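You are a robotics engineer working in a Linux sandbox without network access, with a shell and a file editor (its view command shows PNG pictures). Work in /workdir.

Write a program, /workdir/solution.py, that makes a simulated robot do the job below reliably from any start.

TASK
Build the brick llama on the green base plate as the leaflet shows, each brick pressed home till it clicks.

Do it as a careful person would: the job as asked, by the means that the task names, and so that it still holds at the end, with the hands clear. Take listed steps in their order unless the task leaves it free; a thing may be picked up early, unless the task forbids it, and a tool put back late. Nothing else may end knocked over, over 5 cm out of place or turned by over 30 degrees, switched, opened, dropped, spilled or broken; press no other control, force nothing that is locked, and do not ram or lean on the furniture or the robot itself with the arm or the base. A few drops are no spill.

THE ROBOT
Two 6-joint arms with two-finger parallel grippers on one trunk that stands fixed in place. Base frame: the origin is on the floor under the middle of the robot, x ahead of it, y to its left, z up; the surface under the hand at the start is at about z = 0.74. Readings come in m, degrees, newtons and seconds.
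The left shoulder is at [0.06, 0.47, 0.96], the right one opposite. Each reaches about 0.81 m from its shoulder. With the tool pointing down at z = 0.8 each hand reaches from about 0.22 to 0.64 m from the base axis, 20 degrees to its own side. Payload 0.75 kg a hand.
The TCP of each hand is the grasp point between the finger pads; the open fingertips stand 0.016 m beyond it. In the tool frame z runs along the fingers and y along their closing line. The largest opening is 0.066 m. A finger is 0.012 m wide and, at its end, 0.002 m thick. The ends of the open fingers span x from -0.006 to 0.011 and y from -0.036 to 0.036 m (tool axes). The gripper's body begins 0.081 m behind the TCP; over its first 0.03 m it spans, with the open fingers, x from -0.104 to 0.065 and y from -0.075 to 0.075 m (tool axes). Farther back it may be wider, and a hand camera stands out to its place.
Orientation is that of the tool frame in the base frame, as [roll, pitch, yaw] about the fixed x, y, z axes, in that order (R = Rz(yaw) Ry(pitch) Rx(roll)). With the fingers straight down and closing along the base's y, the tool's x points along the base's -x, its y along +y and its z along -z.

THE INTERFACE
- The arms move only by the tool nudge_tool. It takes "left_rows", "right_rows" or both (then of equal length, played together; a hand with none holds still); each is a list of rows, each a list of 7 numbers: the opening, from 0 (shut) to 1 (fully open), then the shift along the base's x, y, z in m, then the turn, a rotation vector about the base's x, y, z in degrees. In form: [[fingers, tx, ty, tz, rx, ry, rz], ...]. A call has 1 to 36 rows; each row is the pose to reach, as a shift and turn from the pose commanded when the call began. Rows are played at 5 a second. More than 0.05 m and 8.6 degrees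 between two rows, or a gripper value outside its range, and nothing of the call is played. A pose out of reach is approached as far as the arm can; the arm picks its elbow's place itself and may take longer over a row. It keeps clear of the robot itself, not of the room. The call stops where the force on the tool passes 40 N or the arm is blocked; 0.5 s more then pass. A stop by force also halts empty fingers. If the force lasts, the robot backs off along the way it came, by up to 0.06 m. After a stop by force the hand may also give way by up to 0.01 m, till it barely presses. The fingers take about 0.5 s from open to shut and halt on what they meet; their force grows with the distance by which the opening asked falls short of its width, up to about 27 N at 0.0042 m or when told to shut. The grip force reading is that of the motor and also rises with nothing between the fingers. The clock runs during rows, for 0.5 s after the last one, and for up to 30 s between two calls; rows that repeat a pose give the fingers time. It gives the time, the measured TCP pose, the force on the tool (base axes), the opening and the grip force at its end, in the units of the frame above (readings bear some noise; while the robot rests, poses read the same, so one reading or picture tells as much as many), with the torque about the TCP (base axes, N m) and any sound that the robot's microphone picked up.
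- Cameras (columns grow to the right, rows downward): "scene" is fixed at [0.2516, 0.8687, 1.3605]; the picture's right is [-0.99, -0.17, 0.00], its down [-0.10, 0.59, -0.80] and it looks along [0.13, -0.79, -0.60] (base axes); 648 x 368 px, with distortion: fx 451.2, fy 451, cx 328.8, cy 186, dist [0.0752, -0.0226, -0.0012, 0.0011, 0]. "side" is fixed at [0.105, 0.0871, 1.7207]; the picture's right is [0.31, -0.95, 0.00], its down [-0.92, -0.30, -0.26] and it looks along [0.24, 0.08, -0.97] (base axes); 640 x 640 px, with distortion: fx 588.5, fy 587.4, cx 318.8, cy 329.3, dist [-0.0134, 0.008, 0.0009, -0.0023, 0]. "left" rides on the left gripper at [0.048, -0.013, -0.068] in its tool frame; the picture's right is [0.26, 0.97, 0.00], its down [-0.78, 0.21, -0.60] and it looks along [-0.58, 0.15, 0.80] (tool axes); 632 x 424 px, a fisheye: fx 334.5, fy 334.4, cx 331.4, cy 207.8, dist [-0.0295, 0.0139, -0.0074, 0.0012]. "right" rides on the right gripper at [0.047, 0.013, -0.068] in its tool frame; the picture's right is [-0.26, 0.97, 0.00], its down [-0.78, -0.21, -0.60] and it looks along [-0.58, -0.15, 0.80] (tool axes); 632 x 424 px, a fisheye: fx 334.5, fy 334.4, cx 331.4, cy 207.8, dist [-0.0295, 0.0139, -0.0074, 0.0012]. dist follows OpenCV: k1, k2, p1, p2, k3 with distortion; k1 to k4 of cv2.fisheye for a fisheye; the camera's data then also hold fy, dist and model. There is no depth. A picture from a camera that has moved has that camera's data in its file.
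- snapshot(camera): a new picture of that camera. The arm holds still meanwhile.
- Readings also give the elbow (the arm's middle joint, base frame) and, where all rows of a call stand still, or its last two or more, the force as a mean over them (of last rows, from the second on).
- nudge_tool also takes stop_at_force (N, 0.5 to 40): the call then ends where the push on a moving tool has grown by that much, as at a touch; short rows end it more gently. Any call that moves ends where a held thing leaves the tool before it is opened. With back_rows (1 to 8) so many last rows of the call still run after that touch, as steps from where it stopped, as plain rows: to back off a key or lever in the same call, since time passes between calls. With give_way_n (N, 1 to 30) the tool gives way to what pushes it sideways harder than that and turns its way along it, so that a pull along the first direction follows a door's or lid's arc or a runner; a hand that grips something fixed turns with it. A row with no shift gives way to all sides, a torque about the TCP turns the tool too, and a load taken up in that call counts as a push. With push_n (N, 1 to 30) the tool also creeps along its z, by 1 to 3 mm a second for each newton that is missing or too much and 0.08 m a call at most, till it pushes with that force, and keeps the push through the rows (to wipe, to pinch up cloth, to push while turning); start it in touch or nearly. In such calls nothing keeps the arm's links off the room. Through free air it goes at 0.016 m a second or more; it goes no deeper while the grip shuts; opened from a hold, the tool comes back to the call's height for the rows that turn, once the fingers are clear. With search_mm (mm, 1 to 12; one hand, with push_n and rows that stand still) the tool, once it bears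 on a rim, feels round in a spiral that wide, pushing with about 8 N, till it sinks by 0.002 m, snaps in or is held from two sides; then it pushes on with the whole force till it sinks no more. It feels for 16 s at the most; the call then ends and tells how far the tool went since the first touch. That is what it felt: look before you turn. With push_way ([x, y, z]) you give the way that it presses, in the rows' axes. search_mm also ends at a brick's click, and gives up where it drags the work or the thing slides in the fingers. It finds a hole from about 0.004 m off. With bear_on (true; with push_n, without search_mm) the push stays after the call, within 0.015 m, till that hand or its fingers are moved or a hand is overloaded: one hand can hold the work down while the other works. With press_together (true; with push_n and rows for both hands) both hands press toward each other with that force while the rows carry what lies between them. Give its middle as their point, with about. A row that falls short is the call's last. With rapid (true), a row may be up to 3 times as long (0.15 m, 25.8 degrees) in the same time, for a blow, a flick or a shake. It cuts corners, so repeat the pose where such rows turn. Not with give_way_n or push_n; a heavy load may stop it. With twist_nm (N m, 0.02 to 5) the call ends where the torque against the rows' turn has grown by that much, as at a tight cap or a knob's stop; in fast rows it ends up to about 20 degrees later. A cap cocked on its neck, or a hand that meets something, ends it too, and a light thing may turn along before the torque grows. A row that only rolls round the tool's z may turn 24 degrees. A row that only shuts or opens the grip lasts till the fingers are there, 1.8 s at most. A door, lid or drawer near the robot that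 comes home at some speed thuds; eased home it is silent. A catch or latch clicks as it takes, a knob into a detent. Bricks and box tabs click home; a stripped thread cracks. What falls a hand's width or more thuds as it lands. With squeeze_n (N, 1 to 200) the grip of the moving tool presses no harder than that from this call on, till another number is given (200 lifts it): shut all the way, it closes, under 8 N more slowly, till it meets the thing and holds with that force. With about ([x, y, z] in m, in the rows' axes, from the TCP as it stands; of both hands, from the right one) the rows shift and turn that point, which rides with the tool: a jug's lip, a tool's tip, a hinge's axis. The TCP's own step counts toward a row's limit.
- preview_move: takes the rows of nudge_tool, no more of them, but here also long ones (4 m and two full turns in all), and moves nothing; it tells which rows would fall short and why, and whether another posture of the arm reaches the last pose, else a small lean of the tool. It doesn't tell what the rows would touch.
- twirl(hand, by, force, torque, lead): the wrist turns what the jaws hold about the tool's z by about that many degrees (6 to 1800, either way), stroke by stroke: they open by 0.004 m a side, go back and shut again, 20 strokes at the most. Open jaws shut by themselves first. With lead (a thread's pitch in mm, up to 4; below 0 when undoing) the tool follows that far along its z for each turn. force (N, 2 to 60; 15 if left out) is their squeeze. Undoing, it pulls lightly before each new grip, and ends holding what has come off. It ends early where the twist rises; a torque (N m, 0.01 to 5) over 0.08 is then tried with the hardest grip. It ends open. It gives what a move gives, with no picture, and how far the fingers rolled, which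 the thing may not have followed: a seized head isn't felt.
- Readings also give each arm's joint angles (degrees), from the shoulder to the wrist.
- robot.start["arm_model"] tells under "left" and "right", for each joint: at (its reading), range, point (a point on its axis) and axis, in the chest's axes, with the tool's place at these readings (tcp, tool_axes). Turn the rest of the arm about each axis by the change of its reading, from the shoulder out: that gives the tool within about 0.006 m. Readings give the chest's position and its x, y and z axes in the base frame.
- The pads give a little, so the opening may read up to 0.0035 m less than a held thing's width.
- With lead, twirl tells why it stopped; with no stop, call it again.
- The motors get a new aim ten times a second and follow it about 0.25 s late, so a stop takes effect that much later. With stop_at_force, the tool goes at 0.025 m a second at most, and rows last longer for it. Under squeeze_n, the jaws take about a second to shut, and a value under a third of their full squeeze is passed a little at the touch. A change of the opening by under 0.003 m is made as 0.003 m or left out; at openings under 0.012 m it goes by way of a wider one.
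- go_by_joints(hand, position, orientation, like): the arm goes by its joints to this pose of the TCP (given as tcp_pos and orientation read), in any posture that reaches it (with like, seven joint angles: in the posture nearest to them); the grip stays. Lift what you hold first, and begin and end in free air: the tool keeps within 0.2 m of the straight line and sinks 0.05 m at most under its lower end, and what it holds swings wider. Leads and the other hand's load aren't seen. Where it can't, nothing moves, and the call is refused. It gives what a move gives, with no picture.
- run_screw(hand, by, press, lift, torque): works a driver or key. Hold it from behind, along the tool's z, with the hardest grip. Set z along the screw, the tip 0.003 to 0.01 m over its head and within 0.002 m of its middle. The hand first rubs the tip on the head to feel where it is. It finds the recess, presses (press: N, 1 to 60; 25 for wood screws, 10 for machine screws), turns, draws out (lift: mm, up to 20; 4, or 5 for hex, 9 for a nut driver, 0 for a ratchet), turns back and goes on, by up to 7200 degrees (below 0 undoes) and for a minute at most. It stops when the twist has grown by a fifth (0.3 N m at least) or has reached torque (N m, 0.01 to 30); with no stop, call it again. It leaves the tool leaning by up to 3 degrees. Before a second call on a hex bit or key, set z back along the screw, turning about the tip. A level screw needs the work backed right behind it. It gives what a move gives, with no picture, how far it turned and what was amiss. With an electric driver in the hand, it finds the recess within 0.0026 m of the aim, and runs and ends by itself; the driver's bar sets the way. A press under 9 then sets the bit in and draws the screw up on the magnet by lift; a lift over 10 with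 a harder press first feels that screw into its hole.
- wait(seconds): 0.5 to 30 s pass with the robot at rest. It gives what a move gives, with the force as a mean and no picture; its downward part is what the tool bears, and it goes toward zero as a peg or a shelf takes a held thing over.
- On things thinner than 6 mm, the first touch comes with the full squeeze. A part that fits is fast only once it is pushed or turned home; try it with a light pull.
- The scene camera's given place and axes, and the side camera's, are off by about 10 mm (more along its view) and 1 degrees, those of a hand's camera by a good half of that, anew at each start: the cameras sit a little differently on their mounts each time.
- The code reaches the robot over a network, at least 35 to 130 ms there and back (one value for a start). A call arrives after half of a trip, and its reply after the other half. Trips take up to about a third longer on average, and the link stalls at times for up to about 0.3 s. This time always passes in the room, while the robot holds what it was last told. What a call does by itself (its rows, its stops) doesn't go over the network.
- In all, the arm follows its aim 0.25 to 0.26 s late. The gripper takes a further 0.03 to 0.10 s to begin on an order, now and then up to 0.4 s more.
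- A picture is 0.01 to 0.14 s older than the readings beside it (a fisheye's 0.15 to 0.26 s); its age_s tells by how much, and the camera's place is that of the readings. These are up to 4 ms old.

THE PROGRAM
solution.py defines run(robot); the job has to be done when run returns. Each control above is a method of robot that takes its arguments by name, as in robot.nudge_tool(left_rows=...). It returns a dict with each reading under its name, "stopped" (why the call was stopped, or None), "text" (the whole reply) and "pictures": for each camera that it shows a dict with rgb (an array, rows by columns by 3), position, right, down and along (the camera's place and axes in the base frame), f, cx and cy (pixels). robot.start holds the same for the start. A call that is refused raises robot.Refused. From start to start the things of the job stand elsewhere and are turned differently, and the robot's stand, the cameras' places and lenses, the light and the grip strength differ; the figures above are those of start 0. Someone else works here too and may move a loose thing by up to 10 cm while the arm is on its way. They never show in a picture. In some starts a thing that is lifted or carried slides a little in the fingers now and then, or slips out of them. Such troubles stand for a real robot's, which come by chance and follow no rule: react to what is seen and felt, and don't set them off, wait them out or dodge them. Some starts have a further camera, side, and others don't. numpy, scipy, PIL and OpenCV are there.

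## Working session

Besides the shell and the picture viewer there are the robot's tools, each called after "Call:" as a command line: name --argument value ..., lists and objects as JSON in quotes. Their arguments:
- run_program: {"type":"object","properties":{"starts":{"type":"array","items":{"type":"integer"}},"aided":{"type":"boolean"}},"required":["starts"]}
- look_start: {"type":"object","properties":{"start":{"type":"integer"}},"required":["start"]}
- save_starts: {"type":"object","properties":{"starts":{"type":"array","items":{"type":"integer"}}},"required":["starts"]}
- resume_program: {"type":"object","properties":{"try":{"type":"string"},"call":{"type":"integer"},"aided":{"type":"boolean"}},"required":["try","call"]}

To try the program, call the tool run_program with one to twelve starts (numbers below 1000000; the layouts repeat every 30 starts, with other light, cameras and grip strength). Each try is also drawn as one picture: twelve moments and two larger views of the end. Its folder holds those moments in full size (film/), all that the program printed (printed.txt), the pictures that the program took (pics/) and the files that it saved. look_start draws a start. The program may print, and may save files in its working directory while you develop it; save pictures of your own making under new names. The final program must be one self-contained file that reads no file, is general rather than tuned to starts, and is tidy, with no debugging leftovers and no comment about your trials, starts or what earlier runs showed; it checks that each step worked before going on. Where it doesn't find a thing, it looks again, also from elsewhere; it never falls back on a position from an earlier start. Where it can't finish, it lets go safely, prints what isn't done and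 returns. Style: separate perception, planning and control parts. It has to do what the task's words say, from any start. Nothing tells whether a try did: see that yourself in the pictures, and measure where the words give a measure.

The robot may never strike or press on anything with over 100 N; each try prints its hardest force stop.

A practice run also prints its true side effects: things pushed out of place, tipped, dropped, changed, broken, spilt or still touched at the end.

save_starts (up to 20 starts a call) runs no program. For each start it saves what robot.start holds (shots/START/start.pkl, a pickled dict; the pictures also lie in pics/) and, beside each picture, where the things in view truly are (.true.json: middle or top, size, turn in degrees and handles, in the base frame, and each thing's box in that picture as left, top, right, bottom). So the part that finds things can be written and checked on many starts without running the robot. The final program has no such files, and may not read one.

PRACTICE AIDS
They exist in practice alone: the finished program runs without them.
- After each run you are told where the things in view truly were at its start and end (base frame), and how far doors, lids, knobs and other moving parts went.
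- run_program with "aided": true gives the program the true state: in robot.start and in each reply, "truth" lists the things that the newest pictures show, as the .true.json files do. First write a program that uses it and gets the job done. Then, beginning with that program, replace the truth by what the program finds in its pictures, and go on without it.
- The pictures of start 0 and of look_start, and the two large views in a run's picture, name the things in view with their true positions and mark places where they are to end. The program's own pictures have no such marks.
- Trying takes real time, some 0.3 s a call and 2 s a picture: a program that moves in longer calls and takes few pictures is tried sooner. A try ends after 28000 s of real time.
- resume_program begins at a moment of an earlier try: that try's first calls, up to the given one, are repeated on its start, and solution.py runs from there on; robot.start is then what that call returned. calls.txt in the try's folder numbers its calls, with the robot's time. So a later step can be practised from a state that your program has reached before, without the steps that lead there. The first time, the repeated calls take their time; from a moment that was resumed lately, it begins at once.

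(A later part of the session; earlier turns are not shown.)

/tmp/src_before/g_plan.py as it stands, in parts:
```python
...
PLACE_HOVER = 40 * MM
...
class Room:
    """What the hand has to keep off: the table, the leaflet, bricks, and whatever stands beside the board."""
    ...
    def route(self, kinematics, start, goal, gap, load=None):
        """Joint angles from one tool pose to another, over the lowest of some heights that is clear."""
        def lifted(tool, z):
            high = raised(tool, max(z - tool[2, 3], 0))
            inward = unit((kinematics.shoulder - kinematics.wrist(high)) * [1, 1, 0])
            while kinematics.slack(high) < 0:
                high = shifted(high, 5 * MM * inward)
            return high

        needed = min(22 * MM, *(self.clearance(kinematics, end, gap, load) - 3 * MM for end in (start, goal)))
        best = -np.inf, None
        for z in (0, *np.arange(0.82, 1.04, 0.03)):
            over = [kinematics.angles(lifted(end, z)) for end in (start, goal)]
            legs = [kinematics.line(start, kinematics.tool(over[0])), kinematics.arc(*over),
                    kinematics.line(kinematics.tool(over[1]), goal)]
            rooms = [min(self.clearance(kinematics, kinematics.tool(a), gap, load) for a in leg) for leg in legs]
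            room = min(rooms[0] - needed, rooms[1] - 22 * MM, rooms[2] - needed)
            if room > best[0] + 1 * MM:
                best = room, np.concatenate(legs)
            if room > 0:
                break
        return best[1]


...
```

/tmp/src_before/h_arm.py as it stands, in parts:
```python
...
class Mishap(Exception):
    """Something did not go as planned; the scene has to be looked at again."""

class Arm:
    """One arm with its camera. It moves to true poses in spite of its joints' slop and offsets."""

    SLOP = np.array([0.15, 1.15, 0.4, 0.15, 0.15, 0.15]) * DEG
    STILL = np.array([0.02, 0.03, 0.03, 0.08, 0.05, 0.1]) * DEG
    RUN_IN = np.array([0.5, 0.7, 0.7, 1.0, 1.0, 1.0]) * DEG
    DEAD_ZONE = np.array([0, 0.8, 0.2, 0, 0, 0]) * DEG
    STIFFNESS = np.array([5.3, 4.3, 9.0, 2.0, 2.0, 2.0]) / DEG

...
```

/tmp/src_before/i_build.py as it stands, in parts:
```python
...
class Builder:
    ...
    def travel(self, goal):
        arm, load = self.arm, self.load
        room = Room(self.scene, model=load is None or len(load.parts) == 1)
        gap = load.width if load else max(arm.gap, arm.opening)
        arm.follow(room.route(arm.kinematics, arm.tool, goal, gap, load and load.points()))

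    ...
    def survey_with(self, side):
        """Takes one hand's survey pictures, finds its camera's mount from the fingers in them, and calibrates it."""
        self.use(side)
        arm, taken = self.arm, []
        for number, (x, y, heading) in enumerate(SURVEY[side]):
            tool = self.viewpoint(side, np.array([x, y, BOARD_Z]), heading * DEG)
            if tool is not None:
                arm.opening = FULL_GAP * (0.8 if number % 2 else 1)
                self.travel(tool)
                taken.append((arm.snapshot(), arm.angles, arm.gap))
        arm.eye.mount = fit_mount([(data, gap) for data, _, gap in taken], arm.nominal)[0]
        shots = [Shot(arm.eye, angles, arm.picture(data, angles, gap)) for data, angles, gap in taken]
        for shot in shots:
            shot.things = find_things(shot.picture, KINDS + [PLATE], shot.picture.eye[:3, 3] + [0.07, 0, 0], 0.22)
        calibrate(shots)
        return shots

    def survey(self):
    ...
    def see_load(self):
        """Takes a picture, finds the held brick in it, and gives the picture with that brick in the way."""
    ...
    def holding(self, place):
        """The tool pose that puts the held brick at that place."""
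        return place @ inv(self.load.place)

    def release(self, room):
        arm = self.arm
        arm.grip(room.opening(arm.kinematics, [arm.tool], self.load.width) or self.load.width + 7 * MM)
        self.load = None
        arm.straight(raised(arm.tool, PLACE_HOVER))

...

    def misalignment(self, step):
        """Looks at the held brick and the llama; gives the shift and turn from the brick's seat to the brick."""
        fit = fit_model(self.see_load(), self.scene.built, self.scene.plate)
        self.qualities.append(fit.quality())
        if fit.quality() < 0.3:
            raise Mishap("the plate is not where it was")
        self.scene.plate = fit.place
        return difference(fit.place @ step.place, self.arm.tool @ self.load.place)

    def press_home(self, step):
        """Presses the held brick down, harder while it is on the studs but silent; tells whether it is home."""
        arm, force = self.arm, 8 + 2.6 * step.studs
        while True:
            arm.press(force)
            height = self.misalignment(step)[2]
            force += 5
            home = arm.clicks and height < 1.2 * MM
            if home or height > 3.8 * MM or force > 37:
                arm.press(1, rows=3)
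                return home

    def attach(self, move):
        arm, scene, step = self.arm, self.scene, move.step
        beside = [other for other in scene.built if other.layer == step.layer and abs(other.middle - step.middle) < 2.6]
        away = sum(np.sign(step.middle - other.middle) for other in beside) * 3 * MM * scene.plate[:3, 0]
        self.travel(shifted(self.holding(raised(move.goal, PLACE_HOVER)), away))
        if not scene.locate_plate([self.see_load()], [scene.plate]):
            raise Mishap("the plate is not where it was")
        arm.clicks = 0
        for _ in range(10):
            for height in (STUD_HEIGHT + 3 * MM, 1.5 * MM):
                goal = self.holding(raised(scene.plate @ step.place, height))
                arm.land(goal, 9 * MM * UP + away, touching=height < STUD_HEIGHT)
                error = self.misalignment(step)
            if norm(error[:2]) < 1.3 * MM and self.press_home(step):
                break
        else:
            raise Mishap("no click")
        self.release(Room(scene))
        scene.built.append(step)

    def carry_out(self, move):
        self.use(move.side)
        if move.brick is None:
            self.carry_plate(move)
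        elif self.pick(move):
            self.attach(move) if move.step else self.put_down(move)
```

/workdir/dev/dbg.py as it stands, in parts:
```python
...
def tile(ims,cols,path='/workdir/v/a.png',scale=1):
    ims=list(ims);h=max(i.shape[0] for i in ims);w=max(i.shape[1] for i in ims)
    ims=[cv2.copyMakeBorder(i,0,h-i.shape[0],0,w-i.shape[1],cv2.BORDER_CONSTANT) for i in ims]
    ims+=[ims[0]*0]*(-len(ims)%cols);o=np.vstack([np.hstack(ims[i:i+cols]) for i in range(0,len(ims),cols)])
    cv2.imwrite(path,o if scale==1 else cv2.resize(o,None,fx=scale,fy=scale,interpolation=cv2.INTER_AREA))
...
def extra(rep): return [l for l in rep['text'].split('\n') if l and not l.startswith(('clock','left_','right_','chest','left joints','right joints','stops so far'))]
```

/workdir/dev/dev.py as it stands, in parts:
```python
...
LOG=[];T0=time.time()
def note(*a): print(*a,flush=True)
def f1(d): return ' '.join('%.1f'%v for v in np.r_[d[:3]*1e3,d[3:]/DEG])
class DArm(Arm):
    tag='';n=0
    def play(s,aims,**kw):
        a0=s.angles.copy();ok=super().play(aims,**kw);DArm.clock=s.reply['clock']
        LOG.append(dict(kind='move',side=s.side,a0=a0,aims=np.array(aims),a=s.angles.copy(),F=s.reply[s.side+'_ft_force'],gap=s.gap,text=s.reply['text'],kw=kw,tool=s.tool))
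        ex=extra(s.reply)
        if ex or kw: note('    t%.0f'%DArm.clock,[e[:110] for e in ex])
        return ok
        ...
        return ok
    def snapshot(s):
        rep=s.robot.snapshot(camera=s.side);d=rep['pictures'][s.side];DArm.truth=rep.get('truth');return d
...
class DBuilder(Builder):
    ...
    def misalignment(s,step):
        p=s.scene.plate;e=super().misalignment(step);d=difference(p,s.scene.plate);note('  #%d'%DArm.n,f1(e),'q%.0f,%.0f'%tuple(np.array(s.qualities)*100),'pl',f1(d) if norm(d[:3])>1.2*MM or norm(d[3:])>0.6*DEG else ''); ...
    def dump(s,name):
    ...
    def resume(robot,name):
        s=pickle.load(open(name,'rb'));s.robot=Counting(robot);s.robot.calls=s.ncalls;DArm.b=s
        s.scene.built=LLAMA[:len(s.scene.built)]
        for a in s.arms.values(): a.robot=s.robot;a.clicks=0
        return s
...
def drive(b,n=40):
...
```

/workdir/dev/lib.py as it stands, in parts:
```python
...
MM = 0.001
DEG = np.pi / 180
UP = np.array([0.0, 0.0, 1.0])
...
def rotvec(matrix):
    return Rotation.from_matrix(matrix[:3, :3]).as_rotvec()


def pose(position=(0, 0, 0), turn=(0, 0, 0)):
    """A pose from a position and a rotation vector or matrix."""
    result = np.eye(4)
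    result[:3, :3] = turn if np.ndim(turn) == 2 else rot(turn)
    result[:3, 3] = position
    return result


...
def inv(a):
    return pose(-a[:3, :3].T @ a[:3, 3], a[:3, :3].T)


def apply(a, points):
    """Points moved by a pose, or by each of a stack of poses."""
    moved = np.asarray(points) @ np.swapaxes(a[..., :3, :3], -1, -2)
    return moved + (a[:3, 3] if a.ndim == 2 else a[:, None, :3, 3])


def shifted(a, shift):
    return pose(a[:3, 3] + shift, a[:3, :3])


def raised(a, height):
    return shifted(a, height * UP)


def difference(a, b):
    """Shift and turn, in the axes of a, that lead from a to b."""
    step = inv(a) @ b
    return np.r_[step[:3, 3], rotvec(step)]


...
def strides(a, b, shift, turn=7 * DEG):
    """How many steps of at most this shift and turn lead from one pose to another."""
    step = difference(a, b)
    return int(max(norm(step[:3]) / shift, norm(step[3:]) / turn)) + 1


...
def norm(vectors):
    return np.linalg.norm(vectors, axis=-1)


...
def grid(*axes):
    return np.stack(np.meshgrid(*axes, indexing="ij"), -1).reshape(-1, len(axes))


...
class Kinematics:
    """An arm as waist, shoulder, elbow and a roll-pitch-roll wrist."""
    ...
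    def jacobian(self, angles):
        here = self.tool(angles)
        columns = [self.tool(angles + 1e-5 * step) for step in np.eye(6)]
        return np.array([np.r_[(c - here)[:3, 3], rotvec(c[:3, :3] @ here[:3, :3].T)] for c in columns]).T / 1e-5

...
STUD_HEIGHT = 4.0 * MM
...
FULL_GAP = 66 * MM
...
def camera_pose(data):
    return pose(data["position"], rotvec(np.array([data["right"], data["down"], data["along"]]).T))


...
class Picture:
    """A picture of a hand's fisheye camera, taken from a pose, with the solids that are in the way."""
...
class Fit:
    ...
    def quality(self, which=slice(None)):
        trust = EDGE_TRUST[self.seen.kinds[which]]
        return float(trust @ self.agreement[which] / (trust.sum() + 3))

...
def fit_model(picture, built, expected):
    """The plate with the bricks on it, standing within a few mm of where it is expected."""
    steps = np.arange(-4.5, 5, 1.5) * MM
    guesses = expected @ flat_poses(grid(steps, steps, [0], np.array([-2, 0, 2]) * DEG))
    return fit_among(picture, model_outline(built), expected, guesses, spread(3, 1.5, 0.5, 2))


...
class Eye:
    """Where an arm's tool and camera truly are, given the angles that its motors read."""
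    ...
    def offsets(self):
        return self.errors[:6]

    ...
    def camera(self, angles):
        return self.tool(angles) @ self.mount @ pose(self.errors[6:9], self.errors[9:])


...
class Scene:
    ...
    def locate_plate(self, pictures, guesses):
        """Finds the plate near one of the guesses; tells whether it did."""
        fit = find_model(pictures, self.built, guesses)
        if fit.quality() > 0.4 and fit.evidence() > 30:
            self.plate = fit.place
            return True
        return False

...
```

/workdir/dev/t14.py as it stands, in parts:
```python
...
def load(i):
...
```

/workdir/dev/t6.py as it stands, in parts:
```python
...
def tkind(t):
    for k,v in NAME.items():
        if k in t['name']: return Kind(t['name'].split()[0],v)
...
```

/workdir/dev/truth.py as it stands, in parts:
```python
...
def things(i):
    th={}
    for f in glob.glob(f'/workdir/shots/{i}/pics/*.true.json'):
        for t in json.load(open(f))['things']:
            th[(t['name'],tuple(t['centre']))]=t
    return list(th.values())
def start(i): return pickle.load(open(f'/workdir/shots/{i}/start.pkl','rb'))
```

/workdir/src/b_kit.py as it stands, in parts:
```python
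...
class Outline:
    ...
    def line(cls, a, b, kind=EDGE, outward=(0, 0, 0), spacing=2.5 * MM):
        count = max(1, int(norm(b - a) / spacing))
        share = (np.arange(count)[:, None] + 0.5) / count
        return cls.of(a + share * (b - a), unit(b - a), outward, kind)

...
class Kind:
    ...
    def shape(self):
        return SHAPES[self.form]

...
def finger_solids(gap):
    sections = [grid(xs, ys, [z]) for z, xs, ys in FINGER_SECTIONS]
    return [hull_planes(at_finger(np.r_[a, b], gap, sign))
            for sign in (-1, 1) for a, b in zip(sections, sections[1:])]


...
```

```bash
cd /workdir
python3 - <<'EOF'
s=open('src/h_arm.py').read()
a=s.index('class Arm:')
s=s[:a]+'''def sag(angles):
    """How far the arm's weight pulls each joint beyond its motor's aim."""
    upper, fore = np.cos(angles[1]), np.cos(angles[1] + angles[2])
    return np.array([0, 0.96 * upper + 0.87 * fore, 0.3 * fore, 0, 0, 0]) * DEG


def slop(angles):
    """How far friction keeps each joint behind while it turns."""
    return np.array([0.12, 0.32, 0.34, 0.14, 0.12, 0.16]) * DEG + sag(angles) * [0, 0.58, 0, 0, 0, 0]


class Arm:
    """One arm with its camera. It moves to true poses in spite of its joints' sag, slop and offsets."""

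    STILL = np.array([0.02, 0.03, 0.03, 0.08, 0.05, 0.1]) * DEG
    RUN_IN = np.array([0.5, 0.7, 0.7, 1.0, 1.0, 1.0]) * DEG
    DEAD_ZONE = np.array([0, 0.8, 0.2, 0, 0, 0]) * DEG
    STIFFNESS = np.array([5.3, 4.3, 9.0, 2.0, 2.0, 2.0]) / DEG

    def __init__(self, robot, side):
        self.robot, self.side = robot, side
        self.kinematics = Kinematics(robot.start, side)
        self.read(robot.start)
        self.nominal = inv(self.kinematics.tool(self.angles)) @ camera_pose(robot.start["pictures"][side])
        self.eye = Eye(self.kinematics, self.nominal)
        self.aim = self.angles - 0.75 * sag(self.angles)
        self.landings = 0
        self.opening = FULL_GAP
        self.clicks = 0

    def read(self, reply):
        turn = Rotation.from_euler("xyz", reply[f"{self.side}_orientation"], degrees=True).as_matrix()
        self.angles = self.kinematics.angles(pose(reply[f"{self.side}_tcp_pos"], turn))
        self.gap = reply[f"{self.side}_finger_gap"]
        self.force = np.array(reply[f"{self.side}_ft_force"])
        self.reply = reply

    @property
    def tool(self):
        return self.eye.tool(self.angles)

    def snapshot(self):
        return self.robot.snapshot(camera=self.side)["pictures"][self.side]

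    def picture(self, data, angles, gap):
        tool = self.eye.tool(angles)
        return Picture(data, self.eye.camera(angles), [solid @ inv(tool) for solid in finger_solids(gap)])

    def look(self):
        return self.picture(self.snapshot(), self.angles, self.gap)

    def play(self, aims):
        """Sends the motors' aims through these joint angles."""
        before = previous = self.kinematics.tool(self.aim)
        poses = []
        for a, b in zip([self.aim, *aims], aims):
            goal = self.kinematics.tool(b)
            count = strides(previous, goal, 0.045, 8 * DEG)
            poses += [self.kinematics.tool(a + (b - a) * (k + 1) / count) for k in range(count)]
            previous = goal
        for first in range(0, len(poses), 36):
            batch = poses[first:first + 36]
            rows = [[self.opening / FULL_GAP, *(p - before)[:3, 3], *rotvec(p[:3, :3] @ before[:3, :3].T) / DEG]
                    for p in batch]
            self.read(self.robot.nudge_tool(**{f"{self.side}_rows": rows}))
            self.clicks += "click" in self.reply["text"]
            if self.reply["stopped"]:
                self.aim, self.landings = self.angles - 0.5 * sag(self.angles), 0
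                raise Mishap(f"the {self.side} arm was stopped: {self.reply['stopped']}")
            before = batch[-1]
        self.aim = aims[-1]

    def lead(self, path):
        """Motor aims for a path of true joint angles: each joint is led by its slop, taken up before it turns."""
        aims, here = [], self.angles
        side = np.clip((self.aim + sag(here) - here) / slop(here), -1, 1)
        for goal in np.array(path) - self.eye.offsets:
            moves = abs(goal - here) > self.STILL
            new_side = np.where(moves, np.sign(goal - here), side)
            if (abs(new_side - side) > 1)[1:3].any():
                aims.append(here - sag(here) + new_side * slop(here))
            here, side = np.where(moves, goal, here), new_side
            aims.append(here - sag(here) + side * slop(here))
        return aims

    def follow(self, path, ease=(0.45, 0.15, 0, 0)):
        """Moves through true joint angles, slowing toward the last."""
        before = path[-2] if len(path) > 1 else self.angles + self.eye.offsets
        self.play(self.lead([*path[:-1], *(path[-1] + share * (before - path[-1]) for share in ease)]))

    def straight(self, goal, stride=0.015):
        self.follow(self.kinematics.line(self.tool, goal, stride))

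    def land(self, goal, origin, touching=False):
        """Comes to the goal from the shift origin, with a slight turn that keeps every joint sliding to the end.

        In free air, what is left to go then tells where the motors truly aim.
        """
        angles = self.kinematics.angles(goal)
        turns = grid(*[np.array([-1.2, -0.7, -0.35, 0.35, 0.7, 1.2]) * DEG] * 3)
        runs = np.c_[np.tile(-origin, (len(turns), 1)), turns] @ np.linalg.inv(self.kinematics.jacobian(angles)).T
        unfit = (np.log(abs(runs) / self.RUN_IN + 1e-9) ** 2).sum(1) + 100 * (runs[:, 1] < 0)
        run = runs[unfit.argmin()]
        path = self.kinematics.line(self.tool, self.kinematics.tool(angles - run), 0.012)
        self.follow([*path, path[-1], angles], (1, 0.9, 0.7, 0.45, 0.2, 0, 0))
        if not touching:
            self.landings += 1
            gain = max(1 / self.landings, 0.4)
            self.aim = self.aim + gain * np.clip(self.angles + self.eye.offsets - angles, -gain * 2 * DEG, gain * 2 * DEG)

    def grip(self, opening, rows=3):
        self.opening = min(opening, FULL_GAP)
        self.play([self.aim] * rows)

    def press(self, force, rows=5):
        """Winds each joint up by just what makes the tool bear straight down with that force."""
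        torques = -force * self.kinematics.jacobian(self.angles + self.eye.offsets)[2]
        aim = self.angles - sag(self.angles) + torques / self.STIFFNESS + self.DEAD_ZONE * np.sign(torques)
        self.play([*np.linspace(self.aim, aim, rows + 1)[1:], aim, aim])
'''
open('src/h_arm.py','w').write(s)

s=open('src/g_plan.py').read()
s=s.replace("best = room, np.concatenate(legs)","best = room, np.r_[legs[0], legs[0][-1:], legs[1], legs[1][-1:], legs[2]]")
open('src/g_plan.py','w').write(s)

s=open('src/i_build.py').read()
s=s.replace('''                self.travel(tool)
                taken''','''                self.travel(raised(tool, 8 * MM))
                arm.land(tool, 8 * MM * UP)
                taken''')
a=s.index('    def misalignment');b=s.index('    def carry_out')
s=s[:a]+'''    def misalignment(self, step):
        """Looks at the held brick and the llama; gives how far the brick is beside its seat, and how far above it."""
        fit = fit_model(self.see_load(), self.scene.built, self.scene.plate)
        self.qualities.append(fit.quality())
        if fit.quality() < 0.3:
            raise Mishap("the plate is not where it was")
        self.scene.plate = fit.place
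        feet = step.kind.shape.studs * [1, 1, 0]
        errors = apply(inv(fit.place @ step.place) @ self.arm.tool @ self.load.place, feet) - feet
        return norm(errors[:, :2]).max(), errors[:, 2].mean()

    def press_home(self, step):
        """Presses the held brick down, harder while it is on the studs but silent; tells whether it is home."""
        arm, force = self.arm, 8 + 2.6 * step.studs
        while True:
            arm.press(force)
            aside, height = self.misalignment(step)
            force += 5
            home = arm.clicks and height < 1.2 * MM
            if home or (aside > 0.9 * MM and height > 2.5 * MM) or arm.force[2] > 29 or force > 36:
                arm.press(1, rows=3)
                return home

    def attach(self, move):
        arm, scene, step = self.arm, self.scene, move.step
        beside = [other for other in scene.built if other.layer == step.layer and abs(other.middle - step.middle) < 2.6]
        away = sum(np.sign(step.middle - other.middle) for other in beside) * 1.5 * MM * scene.plate[:3, 0]
        self.travel(shifted(self.holding(raised(move.goal, PLACE_HOVER)), 2 * away))
        if not scene.locate_plate([self.see_load()], [scene.plate]):
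            raise Mishap("the plate is not where it was")
        arm.land(shifted(self.holding(raised(scene.plate @ step.place, 9 * MM)), 1.5 * away), 9 * MM * UP + away)
        self.misalignment(step)
        arm.clicks, bias = 0, np.zeros(3)
        for _ in range(12):
            goal = self.holding(raised(scene.plate @ step.place, 2.5 * MM))
            arm.land(shifted(goal, -bias), 9 * MM * UP + away, touching=True)
            bias += 0.4 * (arm.tool - goal)[:3, 3] * [1, 1, 0]
            aside, height = self.misalignment(step)
            if height > STUD_HEIGHT + 0.7 * MM:
                bias += 0.5 * MM * UP
            if (aside < 1 * MM or height < 2.5 * MM) and self.press_home(step):
                break
        else:
            raise Mishap("no click")
        self.release(Room(scene))
        scene.built.append(step)

'''+s[b:]
open('src/i_build.py','w').write(s)

s=open('dev/dev.py').read()
a=s.index("    def play(s,aims,**kw):");b=s.index("    def snapshot(s):")
s=s[:a]+'''    def play(s,aims):
        a0=s.angles.copy()
        try: super().play(aims)
        finally:
            DArm.clock=s.reply['clock']
            LOG.append(dict(kind='move',side=s.side,a0=a0,aims=np.array(aims),a=s.angles.copy(),F=s.reply[s.side+'_ft_force'],gap=s.gap,text=s.reply['text'],tool=s.tool))
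            ex=extra(s.reply)
            if ex: note('    t%.0f'%DArm.clock,[e[:160] for e in ex])
    def land(s,goal,origin,touching=False):
        super().land(goal,origin,touching);DArm.le=(s.tool-goal)[:3,3]*1e3;LOG[-1]['land']=(touching,DArm.le)
    def press(s,force,**kw):
        super().press(force,**kw)
        if force>2: note('    press %.0f'%force,s.force,'gap',s.gap)
'''+s[b:]
s=s.replace("note('  #%d'%DArm.n,f1(e),","note('  #%d'%DArm.n,f1(difference(s.scene.plate@step.place,s.arm.tool@s.load.place)),")
open('dev/dev.py','w').write(s)
EOF
dev/build.sh; cat > solution.py <<'EOF'
import sys; sys.path.insert(0,'/workdir/dev')
from dev import *
def run(robot):
    b=DBuilder(robot);b.survey();drive(b)
EOF
```

```text
(no output)
```

Call:
run_program --starts '[0]'

```text
start 0: the program ran to its end; ended at 723 s after 326 calls; force stops 0; side effects: none; picture: runs/021_start0/film.png
truly, at the start (base frame, m): green base plate middle [0.509, 0.143, 0.751], turned 171.0 degrees; brown two-by-two brick middle [0.399, 0.068, 0.758], turned -172.0 degrees; brown two-by-two brick middle [0.36, 0.121, 0.758], turned 7.0 degrees; white two-by-two brick middle [0.282, -0.053, 0.758], turned 20.0 degrees; white two-by-two brick middle [0.461, -0.059, 0.758], turned -169.0 degrees; white two-by-six brick middle [0.484, 0.274, 0.758], turned 88.0 degrees; white two-by-two sloped brick middle [0.341, 0.238, 0.758], turned -89.0 degrees; red two-by-two brick middle [0.568, 0.225, 0.758], turned -22.0 degrees; white two-by-three brick middle [0.566, -0.081, 0.758], turned 69.0 degrees; yellow round brick middle [0.287, 0.06, 0.758], turned -114.0 degrees; pink two-by-two brick middle [0.331, 0.294, 0.758], turned 152.0 degrees; white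 two-by-two brick middle [0.431, 0.406, 0.756], turned 171.0 degrees; beige two-by-three brick middle [0.567, 0.008, 0.758], turned 119.0 degrees; white two-by-two sloped brick middle [0.273, 0.419, 0.752], turned 176.0 degrees; brown one-by-two brick middle [0.413, 0.325, 0.758], turned -163.0 degrees; folded teal t-shirt middle [0.455, -0.24, 0.771], turned -89.0 degrees
truly, at the end (base frame, m): green base plate middle [0.508, 0.144, 0.751], turned 169.0 degrees; brown two-by-two brick middle [0.555, 0.135, 0.764], turned -101.0 degrees; brown two-by-two brick middle [0.492, 0.147, 0.764], turned 79.0 degrees; white two-by-two brick middle [0.492, 0.147, 0.783], turned 79.0 degrees; white two-by-two brick middle [0.475, 0.15, 0.86], turned -101.0 degrees; white two-by-six brick middle [0.524, 0.141, 0.803], turned 169.0 degrees; white two-by-two sloped brick middle [0.459, 0.153, 0.898], turned 169.0 degrees; red two-by-two brick middle [0.524, 0.141, 0.822], turned -11.0 degrees; white two-by-three brick middle [0.484, 0.148, 0.822], turned 169.0 degrees; yellow round brick middle [0.524, 0.141, 0.841], turned -101.0 degrees; pink two-by-two brick middle [0.476, 0.15, 0.841], turned 169.0 degrees; white two-by-two brick middle [0.555, 0.135, 0.783], turned 79.0 degrees; beige two-by-three brick middle [0.467, 0.151, 0.879], turned 169.0 degrees; white two-by-two sloped brick middle [0.555, 0.135, 0.822], turned -11.0 degrees; brown one-by-two brick middle [0.482, 0.149, 0.899], turned -101.0 degrees; blue play board middle [0.565, 0.15, 0.743], turned -90.0 degrees
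  t436 ['heard: click']
    press 18 [-3.8  4.3 14. ] gap 0.0306
  #51 0.3 0.0 0.3 0.2 -0.3 -0.0 q72,72 pl 
c188 t441 r431 left yellow round step 8 lean 8 skew 0 [288.  58.] -> [525. 138.] head -10
  #54 0.4 0.7 9.1 0.0 -0.2 -0.0 q58,68 pl 
  #55 0.2 0.0 3.3 0.3 -0.2 0.1 q59,68 pl 
    t466 ['heard: click']
    press 18 [ 4.6 -3.1 17.9] gap 0.0302
  #56 0.2 -0.0 0.0 0.3 -0.0 -0.1 q55,68 pl 
c204 t471 r456 left pink 2x2 step 9 lean 0 skew 0 [332. 293.] -> [478. 147.] head -10
  #59 0.0 0.9 8.7 -0.1 0.1 0.0 q65,75 pl 
  #60 -0.9 -0.2 4.4 0.2 0.1 -0.4 q65,70 pl 
    press 18 [-1.5  0.8 19.3] gap 0.0306
  #61 -0.9 -0.3 4.3 0.3 -0.1 -0.3 q65,70 pl 
  #62 0.1 0.3 3.2 0.2 0.1 0.1 q64,74 pl 
    t502 ['heard: click']
    press 18 [-1.8  2.1 14.5] gap 0.0306
  #63 -0.1 0.1 0.2 -0.0 0.4 -0.0 q68,72 pl 
c225 t507 r491 right white 2x2 stage lean 8 skew 0 [462. -61.] -> [380.  15.] head 30
c237 t538 r510 left white 2x2 step 10 lean 0 skew 0 [380.  15.] -> [477. 147.] head -10
  #68 -0.9 -0.2 9.6 -0.1 0.1 -0.1 q69,67 pl 
  #69 0.1 0.3 3.8 -0.0 0.1 0.1 q68,70 pl 
    press 18 [-1.8  1.1 13. ] gap 0.0306
  #70 0.3 0.2 0.4 0.1 -0.2 0.1 q67,71 pl 
    t571 ['heard: click']
    press 23 [-4.3  2.6 22. ] gap 0.0306
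  #71 0.3 0.2 0.2 0.3 0.2 0.1 q67,72 pl 
c256 t576 r548 right beige 2x3 stage lean 40 skew 0 [567.   5.] -> [440.  45.] head 30
c267 t605 r571 left beige 2x3 step 11 lean 8 skew 0 [440.  45.] -> [470. 149.] head -11
  #76 -0.3 0.2 9.1 -0.3 0.3 -0.0 q62,63 pl 
  #77 0.0 0.5 4.4 -0.0 0.1 0.1 q62,68 pl 
    press 18 [-2.2  1.4 16.8] gap 0.0306
  #78 0.1 0.3 4.1 0.1 0.1 -0.0 q60,69 pl 
    press 23 [ 2.  -1.9 23.5] gap 0.0306
  #79 0.2 0.2 3.9 -0.2 0.2 0.0 q59,70 pl 
    t641 ['heard: click']
    press 28 [-0.7  0.5 23.4] gap 0.0306
  #80 0.7 -0.8 0.1 0.2 0.6 0.1 q62,67 pl 
c288 t647 r617 left brown 1x2 step 12 lean 0 skew 0 [414. 323.] -> [484. 144.] head -11
  #83 -0.2 0.0 8.1 -0.6 0.2 -0.0 q68,55 pl 
  #84 -0.2 1.6 3.8 0.4 0.0 0.1 q66,57 pl 
  #85 -0.1 -1.4 3.4 -0.3 0.2 0.1 q68,59 pl 
  #86 -0.3 0.3 2.7 0.1 0.1 -0.1 q67,58 pl 
    t679 ['heard: click, pop']
    press 13 [ 1.2  0.  11.1] gap 0.0306
  #87 -0.3 0.4 -0.8 -0.1 0.3 0.2 q69,57 pl 
c308 t684 r669 left white slope step 13 lean 0 skew 0 [341. 235.] -> [460. 150.] head -11
  #90 2.7 0.5 11.0 -0.2 3.0 0.3 q66,67 pl 
  #91 0.6 0.9 4.4 0.2 0.1 -0.2 q67,74 pl 
    t715 ['heard: click, pop']
  #92 0.2 0.2 3.9 0.1 -0.2 0.1 q70,67 pl 
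    press 18 [ 0.1  0.3 16.6] gap 0.0306
  #93 0.4 0.4 0.8 0.2 -1.1 0.2 q69,68 pl
```

View /workdir/runs/021_start0/film.png

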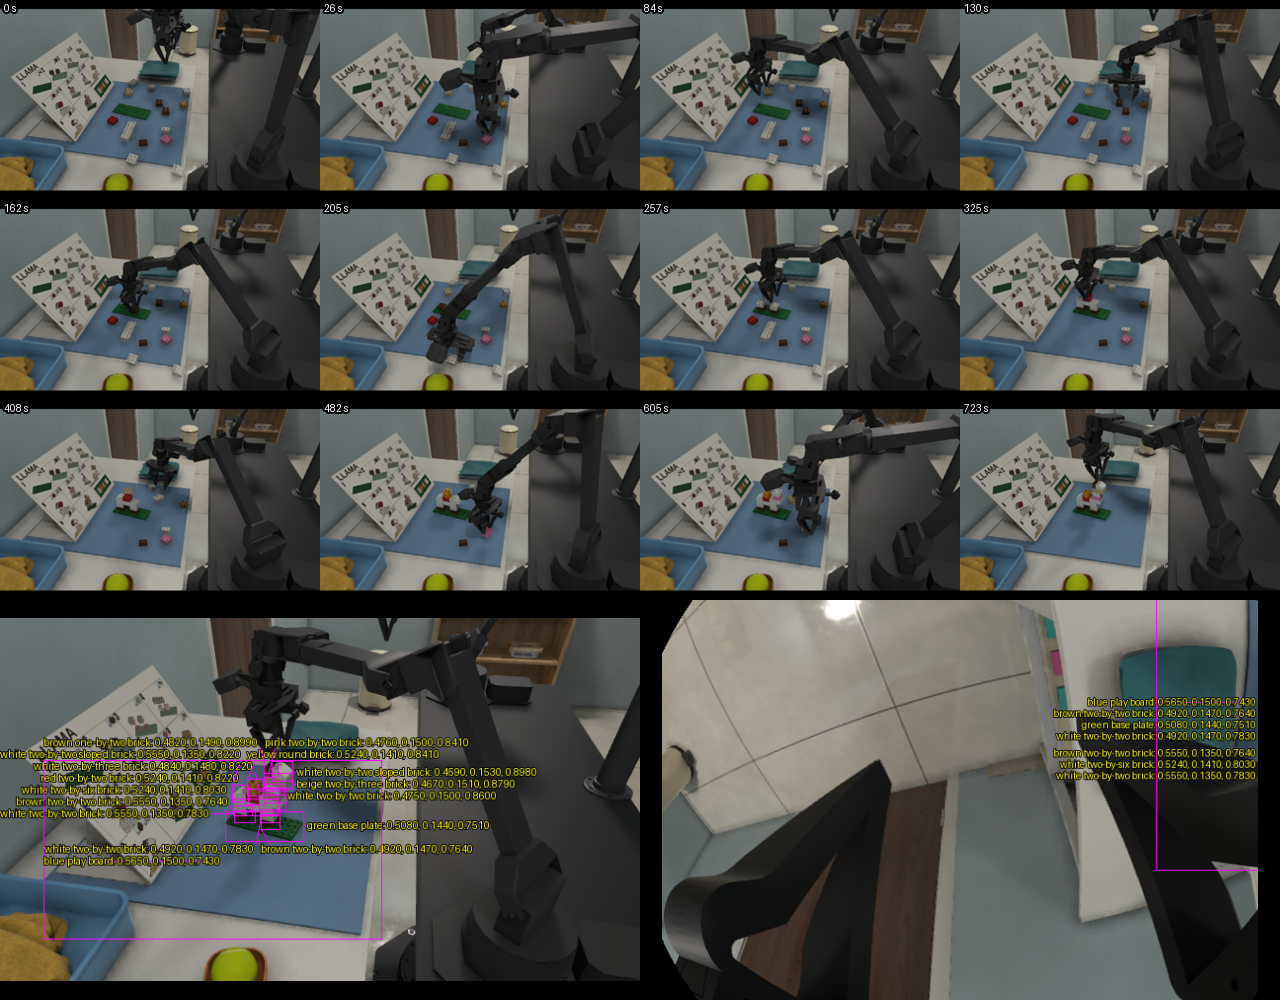

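```bash
cd /workdir; head -n 58 runs/021_start0/printed.txt | cut -c1-150
```

```text
cal [ 0.46  0.28 -0.51 -1.91  0.2  -1.05]  -0.17   0.54   0.87  -0.07  -0.18  -0.11
cal [ 0.7   0.05  0.35 -2.47 -0.5   3.24]   0.14   1.05   1.03  -0.33   0.03   0.10
misfit 1.07 leaflet 0.664 missing [] n 14 plate (array([509.54, 140.02, 746.04]), np.float64(170.43617531944216))
c29 t96 r142 left brown 2x2 step 0 lean 0 skew 0 [361. 118.] -> [494. 143.] head -10
  #3 1.4 -0.5 8.0 0.1 -0.4 -0.0 q71,71 pl 
  #4 -0.6 1.2 4.4 0.1 0.1 -0.1 q73,71 pl 
  #5 -0.9 0.6 4.5 -0.2 0.1 -0.0 q70,71 pl 
  #6 -1.2 0.7 4.5 0.4 -0.1 0.2 q73,71 pl 0.4 -1.3 -0.1 -0.0 -0.0 -0.3
  #7 0.0 0.3 3.8 -0.0 0.2 -0.1 q73,70 pl 
    t158 ['heard: click']
    press 18 [-1.   0.  14.2] gap 0.0306
  #8 0.0 0.2 0.3 -0.2 0.3 -0.1 q73,71 pl 
c51 t164 r192 left brown 2x2 step 1 lean 8 skew 0 [399.  66.] -> [557. 133.] head -10
  #11 -0.4 0.5 10.2 0.4 0.3 0.2 q59,75 pl 
  #12 0.1 0.4 3.9 0.4 -0.0 -0.4 q58,73 pl 
    press 18 [-6.1  5.3 15.5] gap 0.0306
  #13 -0.0 0.3 0.6 0.0 0.4 -0.5 q61,74 pl 
    t191 ['heard: click']
    press 23 [ 3.2 -2.8 25. ] gap 0.0306
  #14 -0.1 0.2 0.4 0.2 0.9 -0.4 q61,73 pl 
c69 t196 r220 left white 2x2 step 2 lean 16 skew 0 [432. 401.] -> [557. 133.] head -10
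  #17 0.5 0.3 9.3 -0.1 -0.2 0.0 q67,75 pl 
  #18 0.1 0.4 3.0 -0.0 0.3 -0.4 q64,75 pl 
    t222 ['heard: click']
    press 18 [ 8.4 -5.2 17.8] gap 0.0306
  #19 0.3 0.3 0.3 0.3 -0.2 -0.4 q65,75 pl 
c85 t227 r247 left white 2x2 step 3 lean 0 skew 0 [282. -56.] -> [493. 144.] head -10
  #22 -0.0 -0.5 9.3 -0.2 -0.1 0.2 q76,72 pl 
  #23 0.0 0.4 3.7 0.3 0.3 -0.3 q75,72 pl 
    t252 ['heard: click']
    press 18 [ 5.1 -3.2 19.6] gap 0.0306
  #24 0.3 0.2 0.5 0.3 0.4 -0.1 q75,74 pl 
c101 t257 r275 left white 2x6 step 4 lean 8 skew 0 [485. 271.] -> [525. 139.] head -10
  #27 0.1 -0.6 9.3 -0.2 0.0 -0.1 q68,72 pl 
  #28 0.0 -0.2 3.8 0.2 -0.4 -0.1 q65,71 pl 
    t283 ['heard: click']
    press 29 [-0.7  0.8 22.2] gap 0.0306
  #29 0.2 -0.3 0.4 0.5 -0.5 -0.0 q65,72 pl 
c117 t288 r302 left red 2x2 step 5 lean 8 skew 0 [569. 222.] -> [525. 137.] head -10
c119 t292 r308 left red 2x2 step 5 lean 8 skew 0 [590. 271.] -> [525. 137.] head -10
c121 t297 r315 left red 2x2 step 5 lean 8 skew 0 [591. 278.] -> [525. 137.] head -10
  #34 -0.7 0.9 9.9 0.3 -0.1 -0.5 q59,75 pl 
  #35 -0.2 0.0 2.3 -0.2 0.2 0.2 q57,70 pl 
    press 18 [ 1.8 -2.1 16.3] gap 0.0306
  #36 -0.2 -0.1 -0.2 -0.2 0.3 0.3 q64,70 pl 
    t325 ['heard: click']
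    press 23 [-2.9  2.7 18.3] gap 0.0306
  #37 -0.2 -0.1 -0.3 -0.3 -0.4 0.2 q63,71 pl 
c139 t330 r344 left white slope step 6 lean -8 skew 0 [274. 417.] -> [556. 133.] head 170
  #40 2.8 0.9 9.7 -0.1 0.4 -0.1 q55,68 pl 
  #41 -0.1 0.0 3.4 0.1 -0.0 -0.2 q62,66 pl 
    t360 ['heard: click']
    press 18 [ 1.7 -1.  17. ] gap 0.0306
  #42 -0.2 0.0 0.1 0.7 0.2 -0.3 q55,67 pl 
c156 t365 r375 right white 2x3 stage lean 16 skew 0 [566. -84.] -> [410.  30.] head 60
c167 t396 r395 left white 2x3 step 7 lean 0 skew 0 [410.  30.] -> [486. 146.] head -10
  #47 2.7 0.6 8.8 -0.1 -0.0 0.3 q71,75 pl 
  #48 1.1 -0.5 4.5 -0.1 -0.1 -0.1 q72,69 pl 
```

```bash
cd /workdir; cp solution.py dev/plain.py; ls runs/021_start0/*.pkl | tr '\n' ' '; python3 - <<'EOF'
import sys;sys.path.insert(0,'dev')
from dev import *
print(things(0)[1])
L=pickle.load(open('runs/021_start0/log.pkl','rb'))
on=False
for e in L:
    if e['kind']=='pic':
        on=e['n']>=76
        if on: print('pic',e['n'],f1(difference(np.eye(4),e['state'][0])))
    elif on: print('  ',len(e['aims']),e['tool'][:3,3]*1e3,e['F'],e['gap'],[l for l in e['text'].split('\n') if 'heard' in l or 'left_wrist_t' in l])
EOF
```

```text
runs/021_start0/log.pkl runs/021_start0/shots.pkl runs/021_start0/state_029.pkl runs/021_start0/state_051.pkl runs/021_start0/state_069.pkl runs/021_start0/state_085.pkl runs/021_start0/state_101.pkl runs/021_start0/state_117.pkl runs/021_start0/state_119.pkl runs/021_start0/state_121.pkl runs/021_start0/state_139.pkl runs/021_start0/state_156.pkl runs/021_start0/state_167.pkl runs/021_start0/state_188.pkl runs/021_start0/state_204.pkl runs/021_start0/state_225.pkl runs/021_start0/state_237.pkl runs/021_start0/state_256.pkl runs/021_start0/state_267.pkl runs/021_start0/state_288.pkl runs/021_start0/state_308.pkl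 {'name': 'brown two-by-two brick', 'centre': [0.399, 0.068, 0.758], 'size': [0.032, 0.032, 0.023], 'yaw': -172.0, 'tilt': 0, 'foot_top_z': [0.746, 0.769], 'box': [181, 41, 216, 77]}
pic 76 509.2 140.7 746.0 -0.5 0.0 169.4
   11 [478.33 145.95 895.28] [-2.1, 0.3, 10.9] 0.0306 ['left_wrist_torque: [0.24, 0.07, 0.05]']
pic 77 508.5 141.2 745.6 -0.2 -0.0 169.4
   7 [478.33 146.14 895.2 ] [-2.2, 1.4, 16.8] 0.0306 ['left_wrist_torque: [0.08, -0.12, 0.01]']
pic 78 509.3 141.0 746.0 -0.4 -0.3 169.4
   7 [478.43 146.14 894.9 ] [2.0, -1.9, 23.5] 0.0306 ['left_wrist_torque: [0.18, 0.12, 0.03]']
pic 79 509.2 141.1 746.2 -0.4 -0.4 169.5
   7 [477.53 146.94 890.69] [-0.7, 0.5, 23.4] 0.0306 ['left_wrist_torque: [-0.14, -0.01, 0.0]', 'heard: click']
pic 80 509.3 141.1 746.1 -0.3 -0.5 169.5
   5 [477.64 146.83 890.8 ] [-0.7, 0.8, 5.8] 0.0306 ['left_wrist_torque: [-0.11, 0.01, -0.02]']
   3 [477.43 146.93 890.5 ] [-0.9, 0.2, 1.5] 0.0515 ['left_wrist_torque: [0.0, -0.04, -0.02]']
   7 [477.84 146.25 929.85] [1.7, 0.2, -3.8] 0.0515 ['left_wrist_torque: [-0.07, -0.14, -0.02]']
   22 [415.61 318.47 830.15] [1.6, -0.4, 2.5] 0.0515 ['left_wrist_torque: [0.01, 0.17, 0.03]']
pic 81 509.0 140.8 746.3 -0.5 -0.6 169.3
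   14 [414.03 319.08 770.45] [-4.2, 2.0, 2.1] 0.0515 ['left_wrist_torque: [0.03, 0.14, 0.03]']
   5 [415.2  318.51 770.53] [-3.9, 1.4, 1.8] 0.0306 ['left_wrist_torque: [0.02, -0.09, 0.01]']
   7 [414.59 317.92 809.43] [-0.5, 0.1, -3.4] 0.0306 ['left_wrist_torque: [-0.05, -0.15, 0.01]']
   19 [489.59 144.15 952.36] [-8.6, 7.0, -1.7] 0.0306 ['left_wrist_torque: [-0.06, -0.14, -0.02]']
pic 82 509.0 140.8 746.3 -0.5 -0.6 169.3
   12 [487.65 145.19 918.91] [-1.9, 2.1, 0.9] 0.0306 ['left_wrist_torque: [-0.03, 0.06, -0.02]']
pic 83 509.3 140.5 746.4 -0.9 0.1 169.4
   11 [488.99 145.21 914.6 ] [-0.4, 0.4, 1.3] 0.0306 ['left_wrist_torque: [-0.07, 0.01, 0.01]']
pic 84 509.2 140.7 746.5 -0.9 0.0 169.4
   11 [486.26 145.29 913.9 ] [-3.7, 3.5, 3.4] 0.0306 ['left_wrist_torque: [0.05, 0.17, 0.01]']
pic 85 509.2 141.0 746.4 -0.8 -0.0 169.4
   11 [487.29 145.4  913.71] [1.1, -0.4, 1.8] 0.0306 ['left_wrist_torque: [0.04, 0.13, -0.02]']
pic 86 509.1 140.7 746.3 -0.8 0.0 169.3
   7 [487.09 145.2  910.1 ] [1.2, 0.0, 11.1] 0.0306 ['left_wrist_torque: [0.02, 0.1, 0.0]', 'heard: click, pop']
pic 87 508.6 140.5 746.6 -0.8 0.2 169.1
   5 [487.09 145.1  910.2 ] [-2.0, 2.2, 1.9] 0.0306 ['left_wrist_torque: [-0.06, -0.1, -0.03]']
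   3 [486.88 145.1  910.09] [-1.7, 2.1, -0.2] 0.0515 ['left_wrist_torque: [-0.16, -0.1, -0.05]']
   7 [487.03 144.7  952.12] [-0.5, 0.0, -3.2] 0.0515 ['left_wrist_torque: [-0.04, -0.16, 0.01]']
   26 [341.56 241.98 832.29] [1.3, -0.8, 3.3] 0.0515 ['left_wrist_torque: [0.06, 0.11, 0.01]']
pic 88 508.7 140.3 746.6 -1.1 0.1 169.1
   14 [342.2  244.06 771.47] [-3.1, 2.9, 2.5] 0.0515 ['left_wrist_torque: [0.1, 0.09, -0.02]']
   5 [343.89 242.47 771.3 ] [-2.2, 1.8, 0.7] 0.0306 ['left_wrist_torque: [-0.03, -0.12, -0.04]']
   7 [343.74 242.14 810.64] [-0.5, 1.0, -4.5] 0.0306 ['left_wrist_torque: [-0.15, -0.09, -0.01]']
   29 [462.99 147.41 953.09] [0.0, 0.1, 1.4] 0.0306 ['left_wrist_torque: [0.04, 0.06, 0.02]']
pic 89 508.7 140.3 746.6 -1.1 0.1 169.1
   13 [463.67 149.12 919.63] [-0.1, 0.1, 2.5] 0.0306 ['left_wrist_torque: [0.08, 0.1, 0.01]']
pic 90 508.8 140.1 746.6 -1.1 0.1 169.0
   11 [467.16 148.15 912.85] [2.7, -3.3, 13.0] 0.0306 ['left_wrist_torque: [0.34, 0.14, 0.04]']
pic 91 509.0 140.4 746.4 -1.2 0.1 169.0
   11 [467.76 148.75 912.14] [0.9, -0.7, 2.5] 0.0306 ['left_wrist_torque: [0.11, 0.08, 0.06]', 'heard: click, pop']
pic 92 509.0 140.7 746.6 -1.0 -0.0 169.1
   7 [467.07 149.14 908.55] [0.1, 0.3, 16.6] 0.0306 ['left_wrist_torque: [0.08, 0.02, 0.02]']
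pic 93 508.8 140.3 746.4 -1.0 0.1 169.0
   5 [467.06 149.04 908.65] [-5.0, 2.5, 2.4] 0.0306 ['left_wrist_torque: [-0.05, -0.11, -0.01]']
   3 [467.06 148.94 908.65] [-3.4, 2.7, 0.3] 0.0515 ['left_wrist_torque: [-0.11, -0.1, -0.03]']
   7 [467.91 147.73 950.5 ] [-0.4, 0.5, -2.5] 0.0515 ['left_wrist_torque: [-0.04, -0.14, 0.01]']
```

```bash
cd /workdir; cat >> dev/dev.py <<'EOF'
def tower(b,cam='scene'):
    tr=b.robot.snapshot(camera=cam).get('truth') or []
    note('   truth',' '.join('%s:%.0f,%.0f,%.0f/%s'%(str(tkind(t)).replace(' ',''),*(np.array(t['centre'])*1e3),t['tilt']) for t in sorted(tr,key=lambda t:t['centre'][2]) if tkind(t) and (t['centre'][2]>0.761 or 'plate' in t['name'])))
EOF
cat > solution.py <<'EOF'
import sys; sys.path.insert(0,'/workdir/dev')
from dev import *
def run(robot):
    b=DBuilder.resume(robot,'/workdir/runs/021_start0/state_288.pkl');tower(b)
    rel=b.release
    def release(room):
        tower(b);T=b.arm.tool;b.arm.straight(raised(T,10*MM),0.003);note(b.arm.force);tower(b);b.arm.land(T,6*MM*UP,touching=True);tower(b);rel(room)
    b.release=release;b.dump=lambda n:None
    drive(b)
EOF
```

```text
(no output)
```

Call:
resume_program --try "021_start0" --call 288 --aided true

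```text
start 0: the program ran to its end; ended at 723 s after 43 calls; force stops 0; side effects: none; picture: runs/022_start0/film.png
truly, at the start (base frame, m): green base plate middle [0.509, 0.143, 0.751], turned 171.0 degrees; brown two-by-two brick middle [0.399, 0.068, 0.758], turned -172.0 degrees; brown two-by-two brick middle [0.36, 0.121, 0.758], turned 7.0 degrees; white two-by-two brick middle [0.282, -0.053, 0.758], turned 20.0 degrees; white two-by-two brick middle [0.461, -0.059, 0.758], turned -169.0 degrees; white two-by-six brick middle [0.484, 0.274, 0.758], turned 88.0 degrees; white two-by-two sloped brick middle [0.341, 0.238, 0.758], turned -89.0 degrees; red two-by-two brick middle [0.568, 0.225, 0.758], turned -22.0 degrees; white two-by-three brick middle [0.566, -0.081, 0.758], turned 69.0 degrees; yellow round brick middle [0.287, 0.06, 0.758], turned -114.0 degrees; pink two-by-two brick middle [0.331, 0.294, 0.758], turned 152.0 degrees; white two-by-two brick middle [0.431, 0.406, 0.756], turned 171.0 degrees; beige two-by-three brick middle [0.567, 0.008, 0.758], turned 119.0 degrees; white two-by-two sloped brick middle [0.273, 0.419, 0.752], turned 176.0 degrees; brown one-by-two brick middle [0.413, 0.325, 0.758], turned -163.0 degrees; folded teal t-shirt middle [0.455, -0.24, 0.771], turned -89.0 degrees
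truly, at the end (base frame, m): green base plate middle [0.506, 0.142, 0.751], turned 169.0 degrees; brown two-by-two brick middle [0.553, 0.134, 0.764], turned -101.0 degrees; brown two-by-two brick middle [0.49, 0.145, 0.764], turned 79.0 degrees; white two-by-two brick middle [0.49, 0.145, 0.783], turned 79.0 degrees; white two-by-two brick middle [0.473, 0.148, 0.86], turned -100.0 degrees; white two-by-six brick middle [0.522, 0.14, 0.803], turned 169.0 degrees; white two-by-two sloped brick middle [0.457, 0.151, 0.899], turned 169.0 degrees; red two-by-two brick middle [0.522, 0.14, 0.822], turned -10.0 degrees; white two-by-three brick middle [0.482, 0.147, 0.822], turned 169.0 degrees; yellow round brick middle [0.522, 0.14, 0.841], turned -100.0 degrees; pink two-by-two brick middle [0.474, 0.148, 0.841], turned 169.0 degrees; white two-by-two brick middle [0.553, 0.134, 0.783], turned 79.0 degrees; beige two-by-three brick middle [0.465, 0.15, 0.879], turned 169.0 degrees; white two-by-two sloped brick middle [0.553, 0.134, 0.822], turned -11.0 degrees; brown one-by-two brick middle [0.48, 0.147, 0.899], turned -101.0 degrees; blue play board middle [0.565, 0.15, 0.743], turned -90.0 degrees
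 0.3 0.1 q66,55 pl 
   truth greenplate:509,144,751/0 brown2x2:556,135,764/0 brown2x2:493,147,764/0 white2x2:493,147,783/0 white2x2:556,135,783/0 white2x6:524,141,803/0 red2x2:524,141,822/0 white2x3:485,148,822/1 whiteslope:555,135,822/0 yellowround:524,141,841/0 pink2x2:476,150,841/1 white2x2:476,150,860/1 beige2x3:468,152,879/1 brown1x2:483,149,899/1
[ 1.9 -1.6 -3.9]
   truth greenplate:506,144,758/1 brown2x2:553,135,770/1 brown2x2:490,147,771/1 white2x2:490,147,790/1 white2x2:553,135,790/1 white2x6:522,141,809/1 red2x2:522,141,828/1 whiteslope:554,135,828/1 white2x3:483,149,829/0 yellowround:523,141,848/1 pink2x2:475,150,848/0 white2x2:475,150,868/0 beige2x3:467,152,887/0 brown1x2:483,149,906/1
   truth greenplate:506,142,751/0 brown2x2:554,133,764/0 brown2x2:491,145,764/0 white2x2:491,145,783/0 white2x2:554,133,783/0 white2x6:522,139,803/0 red2x2:522,139,822/0 white2x3:483,147,822/1 whiteslope:553,133,822/0 yellowround:522,139,841/0 pink2x2:475,148,841/1 white2x2:474,148,860/0 beige2x3:466,150,879/0 brown1x2:482,147,899/1
c310 t683 r494 left white slope step 13 lean 0 skew 0 [341. 235.] -> [460. 150.] head -11
  #8 2.2 1.4 9.1 0.3 0.4 0.0 q67,68 pl 
    t710 ['heard: click']
  #9 0.7 -0.1 4.5 -0.2 -0.2 -0.2 q68,65 pl -0.3 1.2 0.4 -0.1 0.0 0.0
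    t713 ['heard: pop']
    press 18 [-3.9  3.1 12.9] gap 0.0306
  #10 0.4 0.2 0.5 -0.1 -1.6 -0.1 q67,67 pl -0.2 -0.9 0.6 -0.2 0.7 -0.1
   truth greenplate:506,142,751/0 brown2x2:554,133,764/0 brown2x2:491,145,764/0 white2x2:491,145,783/0 white2x2:554,133,783/0 white2x6:522,139,803/0 red2x2:522,139,822/0 white2x3:482,147,822/2 whiteslope:553,133,822/0 yellowround:522,139,841/0 pink2x2:474,148,841/2 white2x2:473,148,860/1 beige2x3:465,150,879/1 whiteslope:457,151,898/0 brown1x2:480,147,899/1
[ 2.9 -1.5 -2.8]
   truth greenplate:506,142,760/0 brown2x2:553,133,772/0 brown2x2:491,145,773/0 white2x2:491,145,792/0 white2x2:553,133,792/0 white2x6:522,139,811/0 red2x2:522,139,830/0 white2x3:483,146,830/1 whiteslope:553,133,830/0 yellowround:522,139,849/0 pink2x2:474,148,849/1 white2x2:474,148,869/1 beige2x3:466,149,888/1 whiteslope:458,151,907/1 brown1x2:481,146,907/1
   truth greenplate:506,142,751/0 brown2x2:553,134,764/0 brown2x2:490,145,764/0 white2x2:490,145,783/0 white2x2:553,134,783/0 white2x6:522,140,803/0 red2x2:522,140,822/0 white2x3:482,147,822/1 whiteslope:553,134,822/0 yellowround:521,140,841/0 pink2x2:474,148,841/1 white2x2:473,148,860/1 beige2x3:465,150,879/1 whiteslope:457,151,899/1 brown1x2:480,147,899/1
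```

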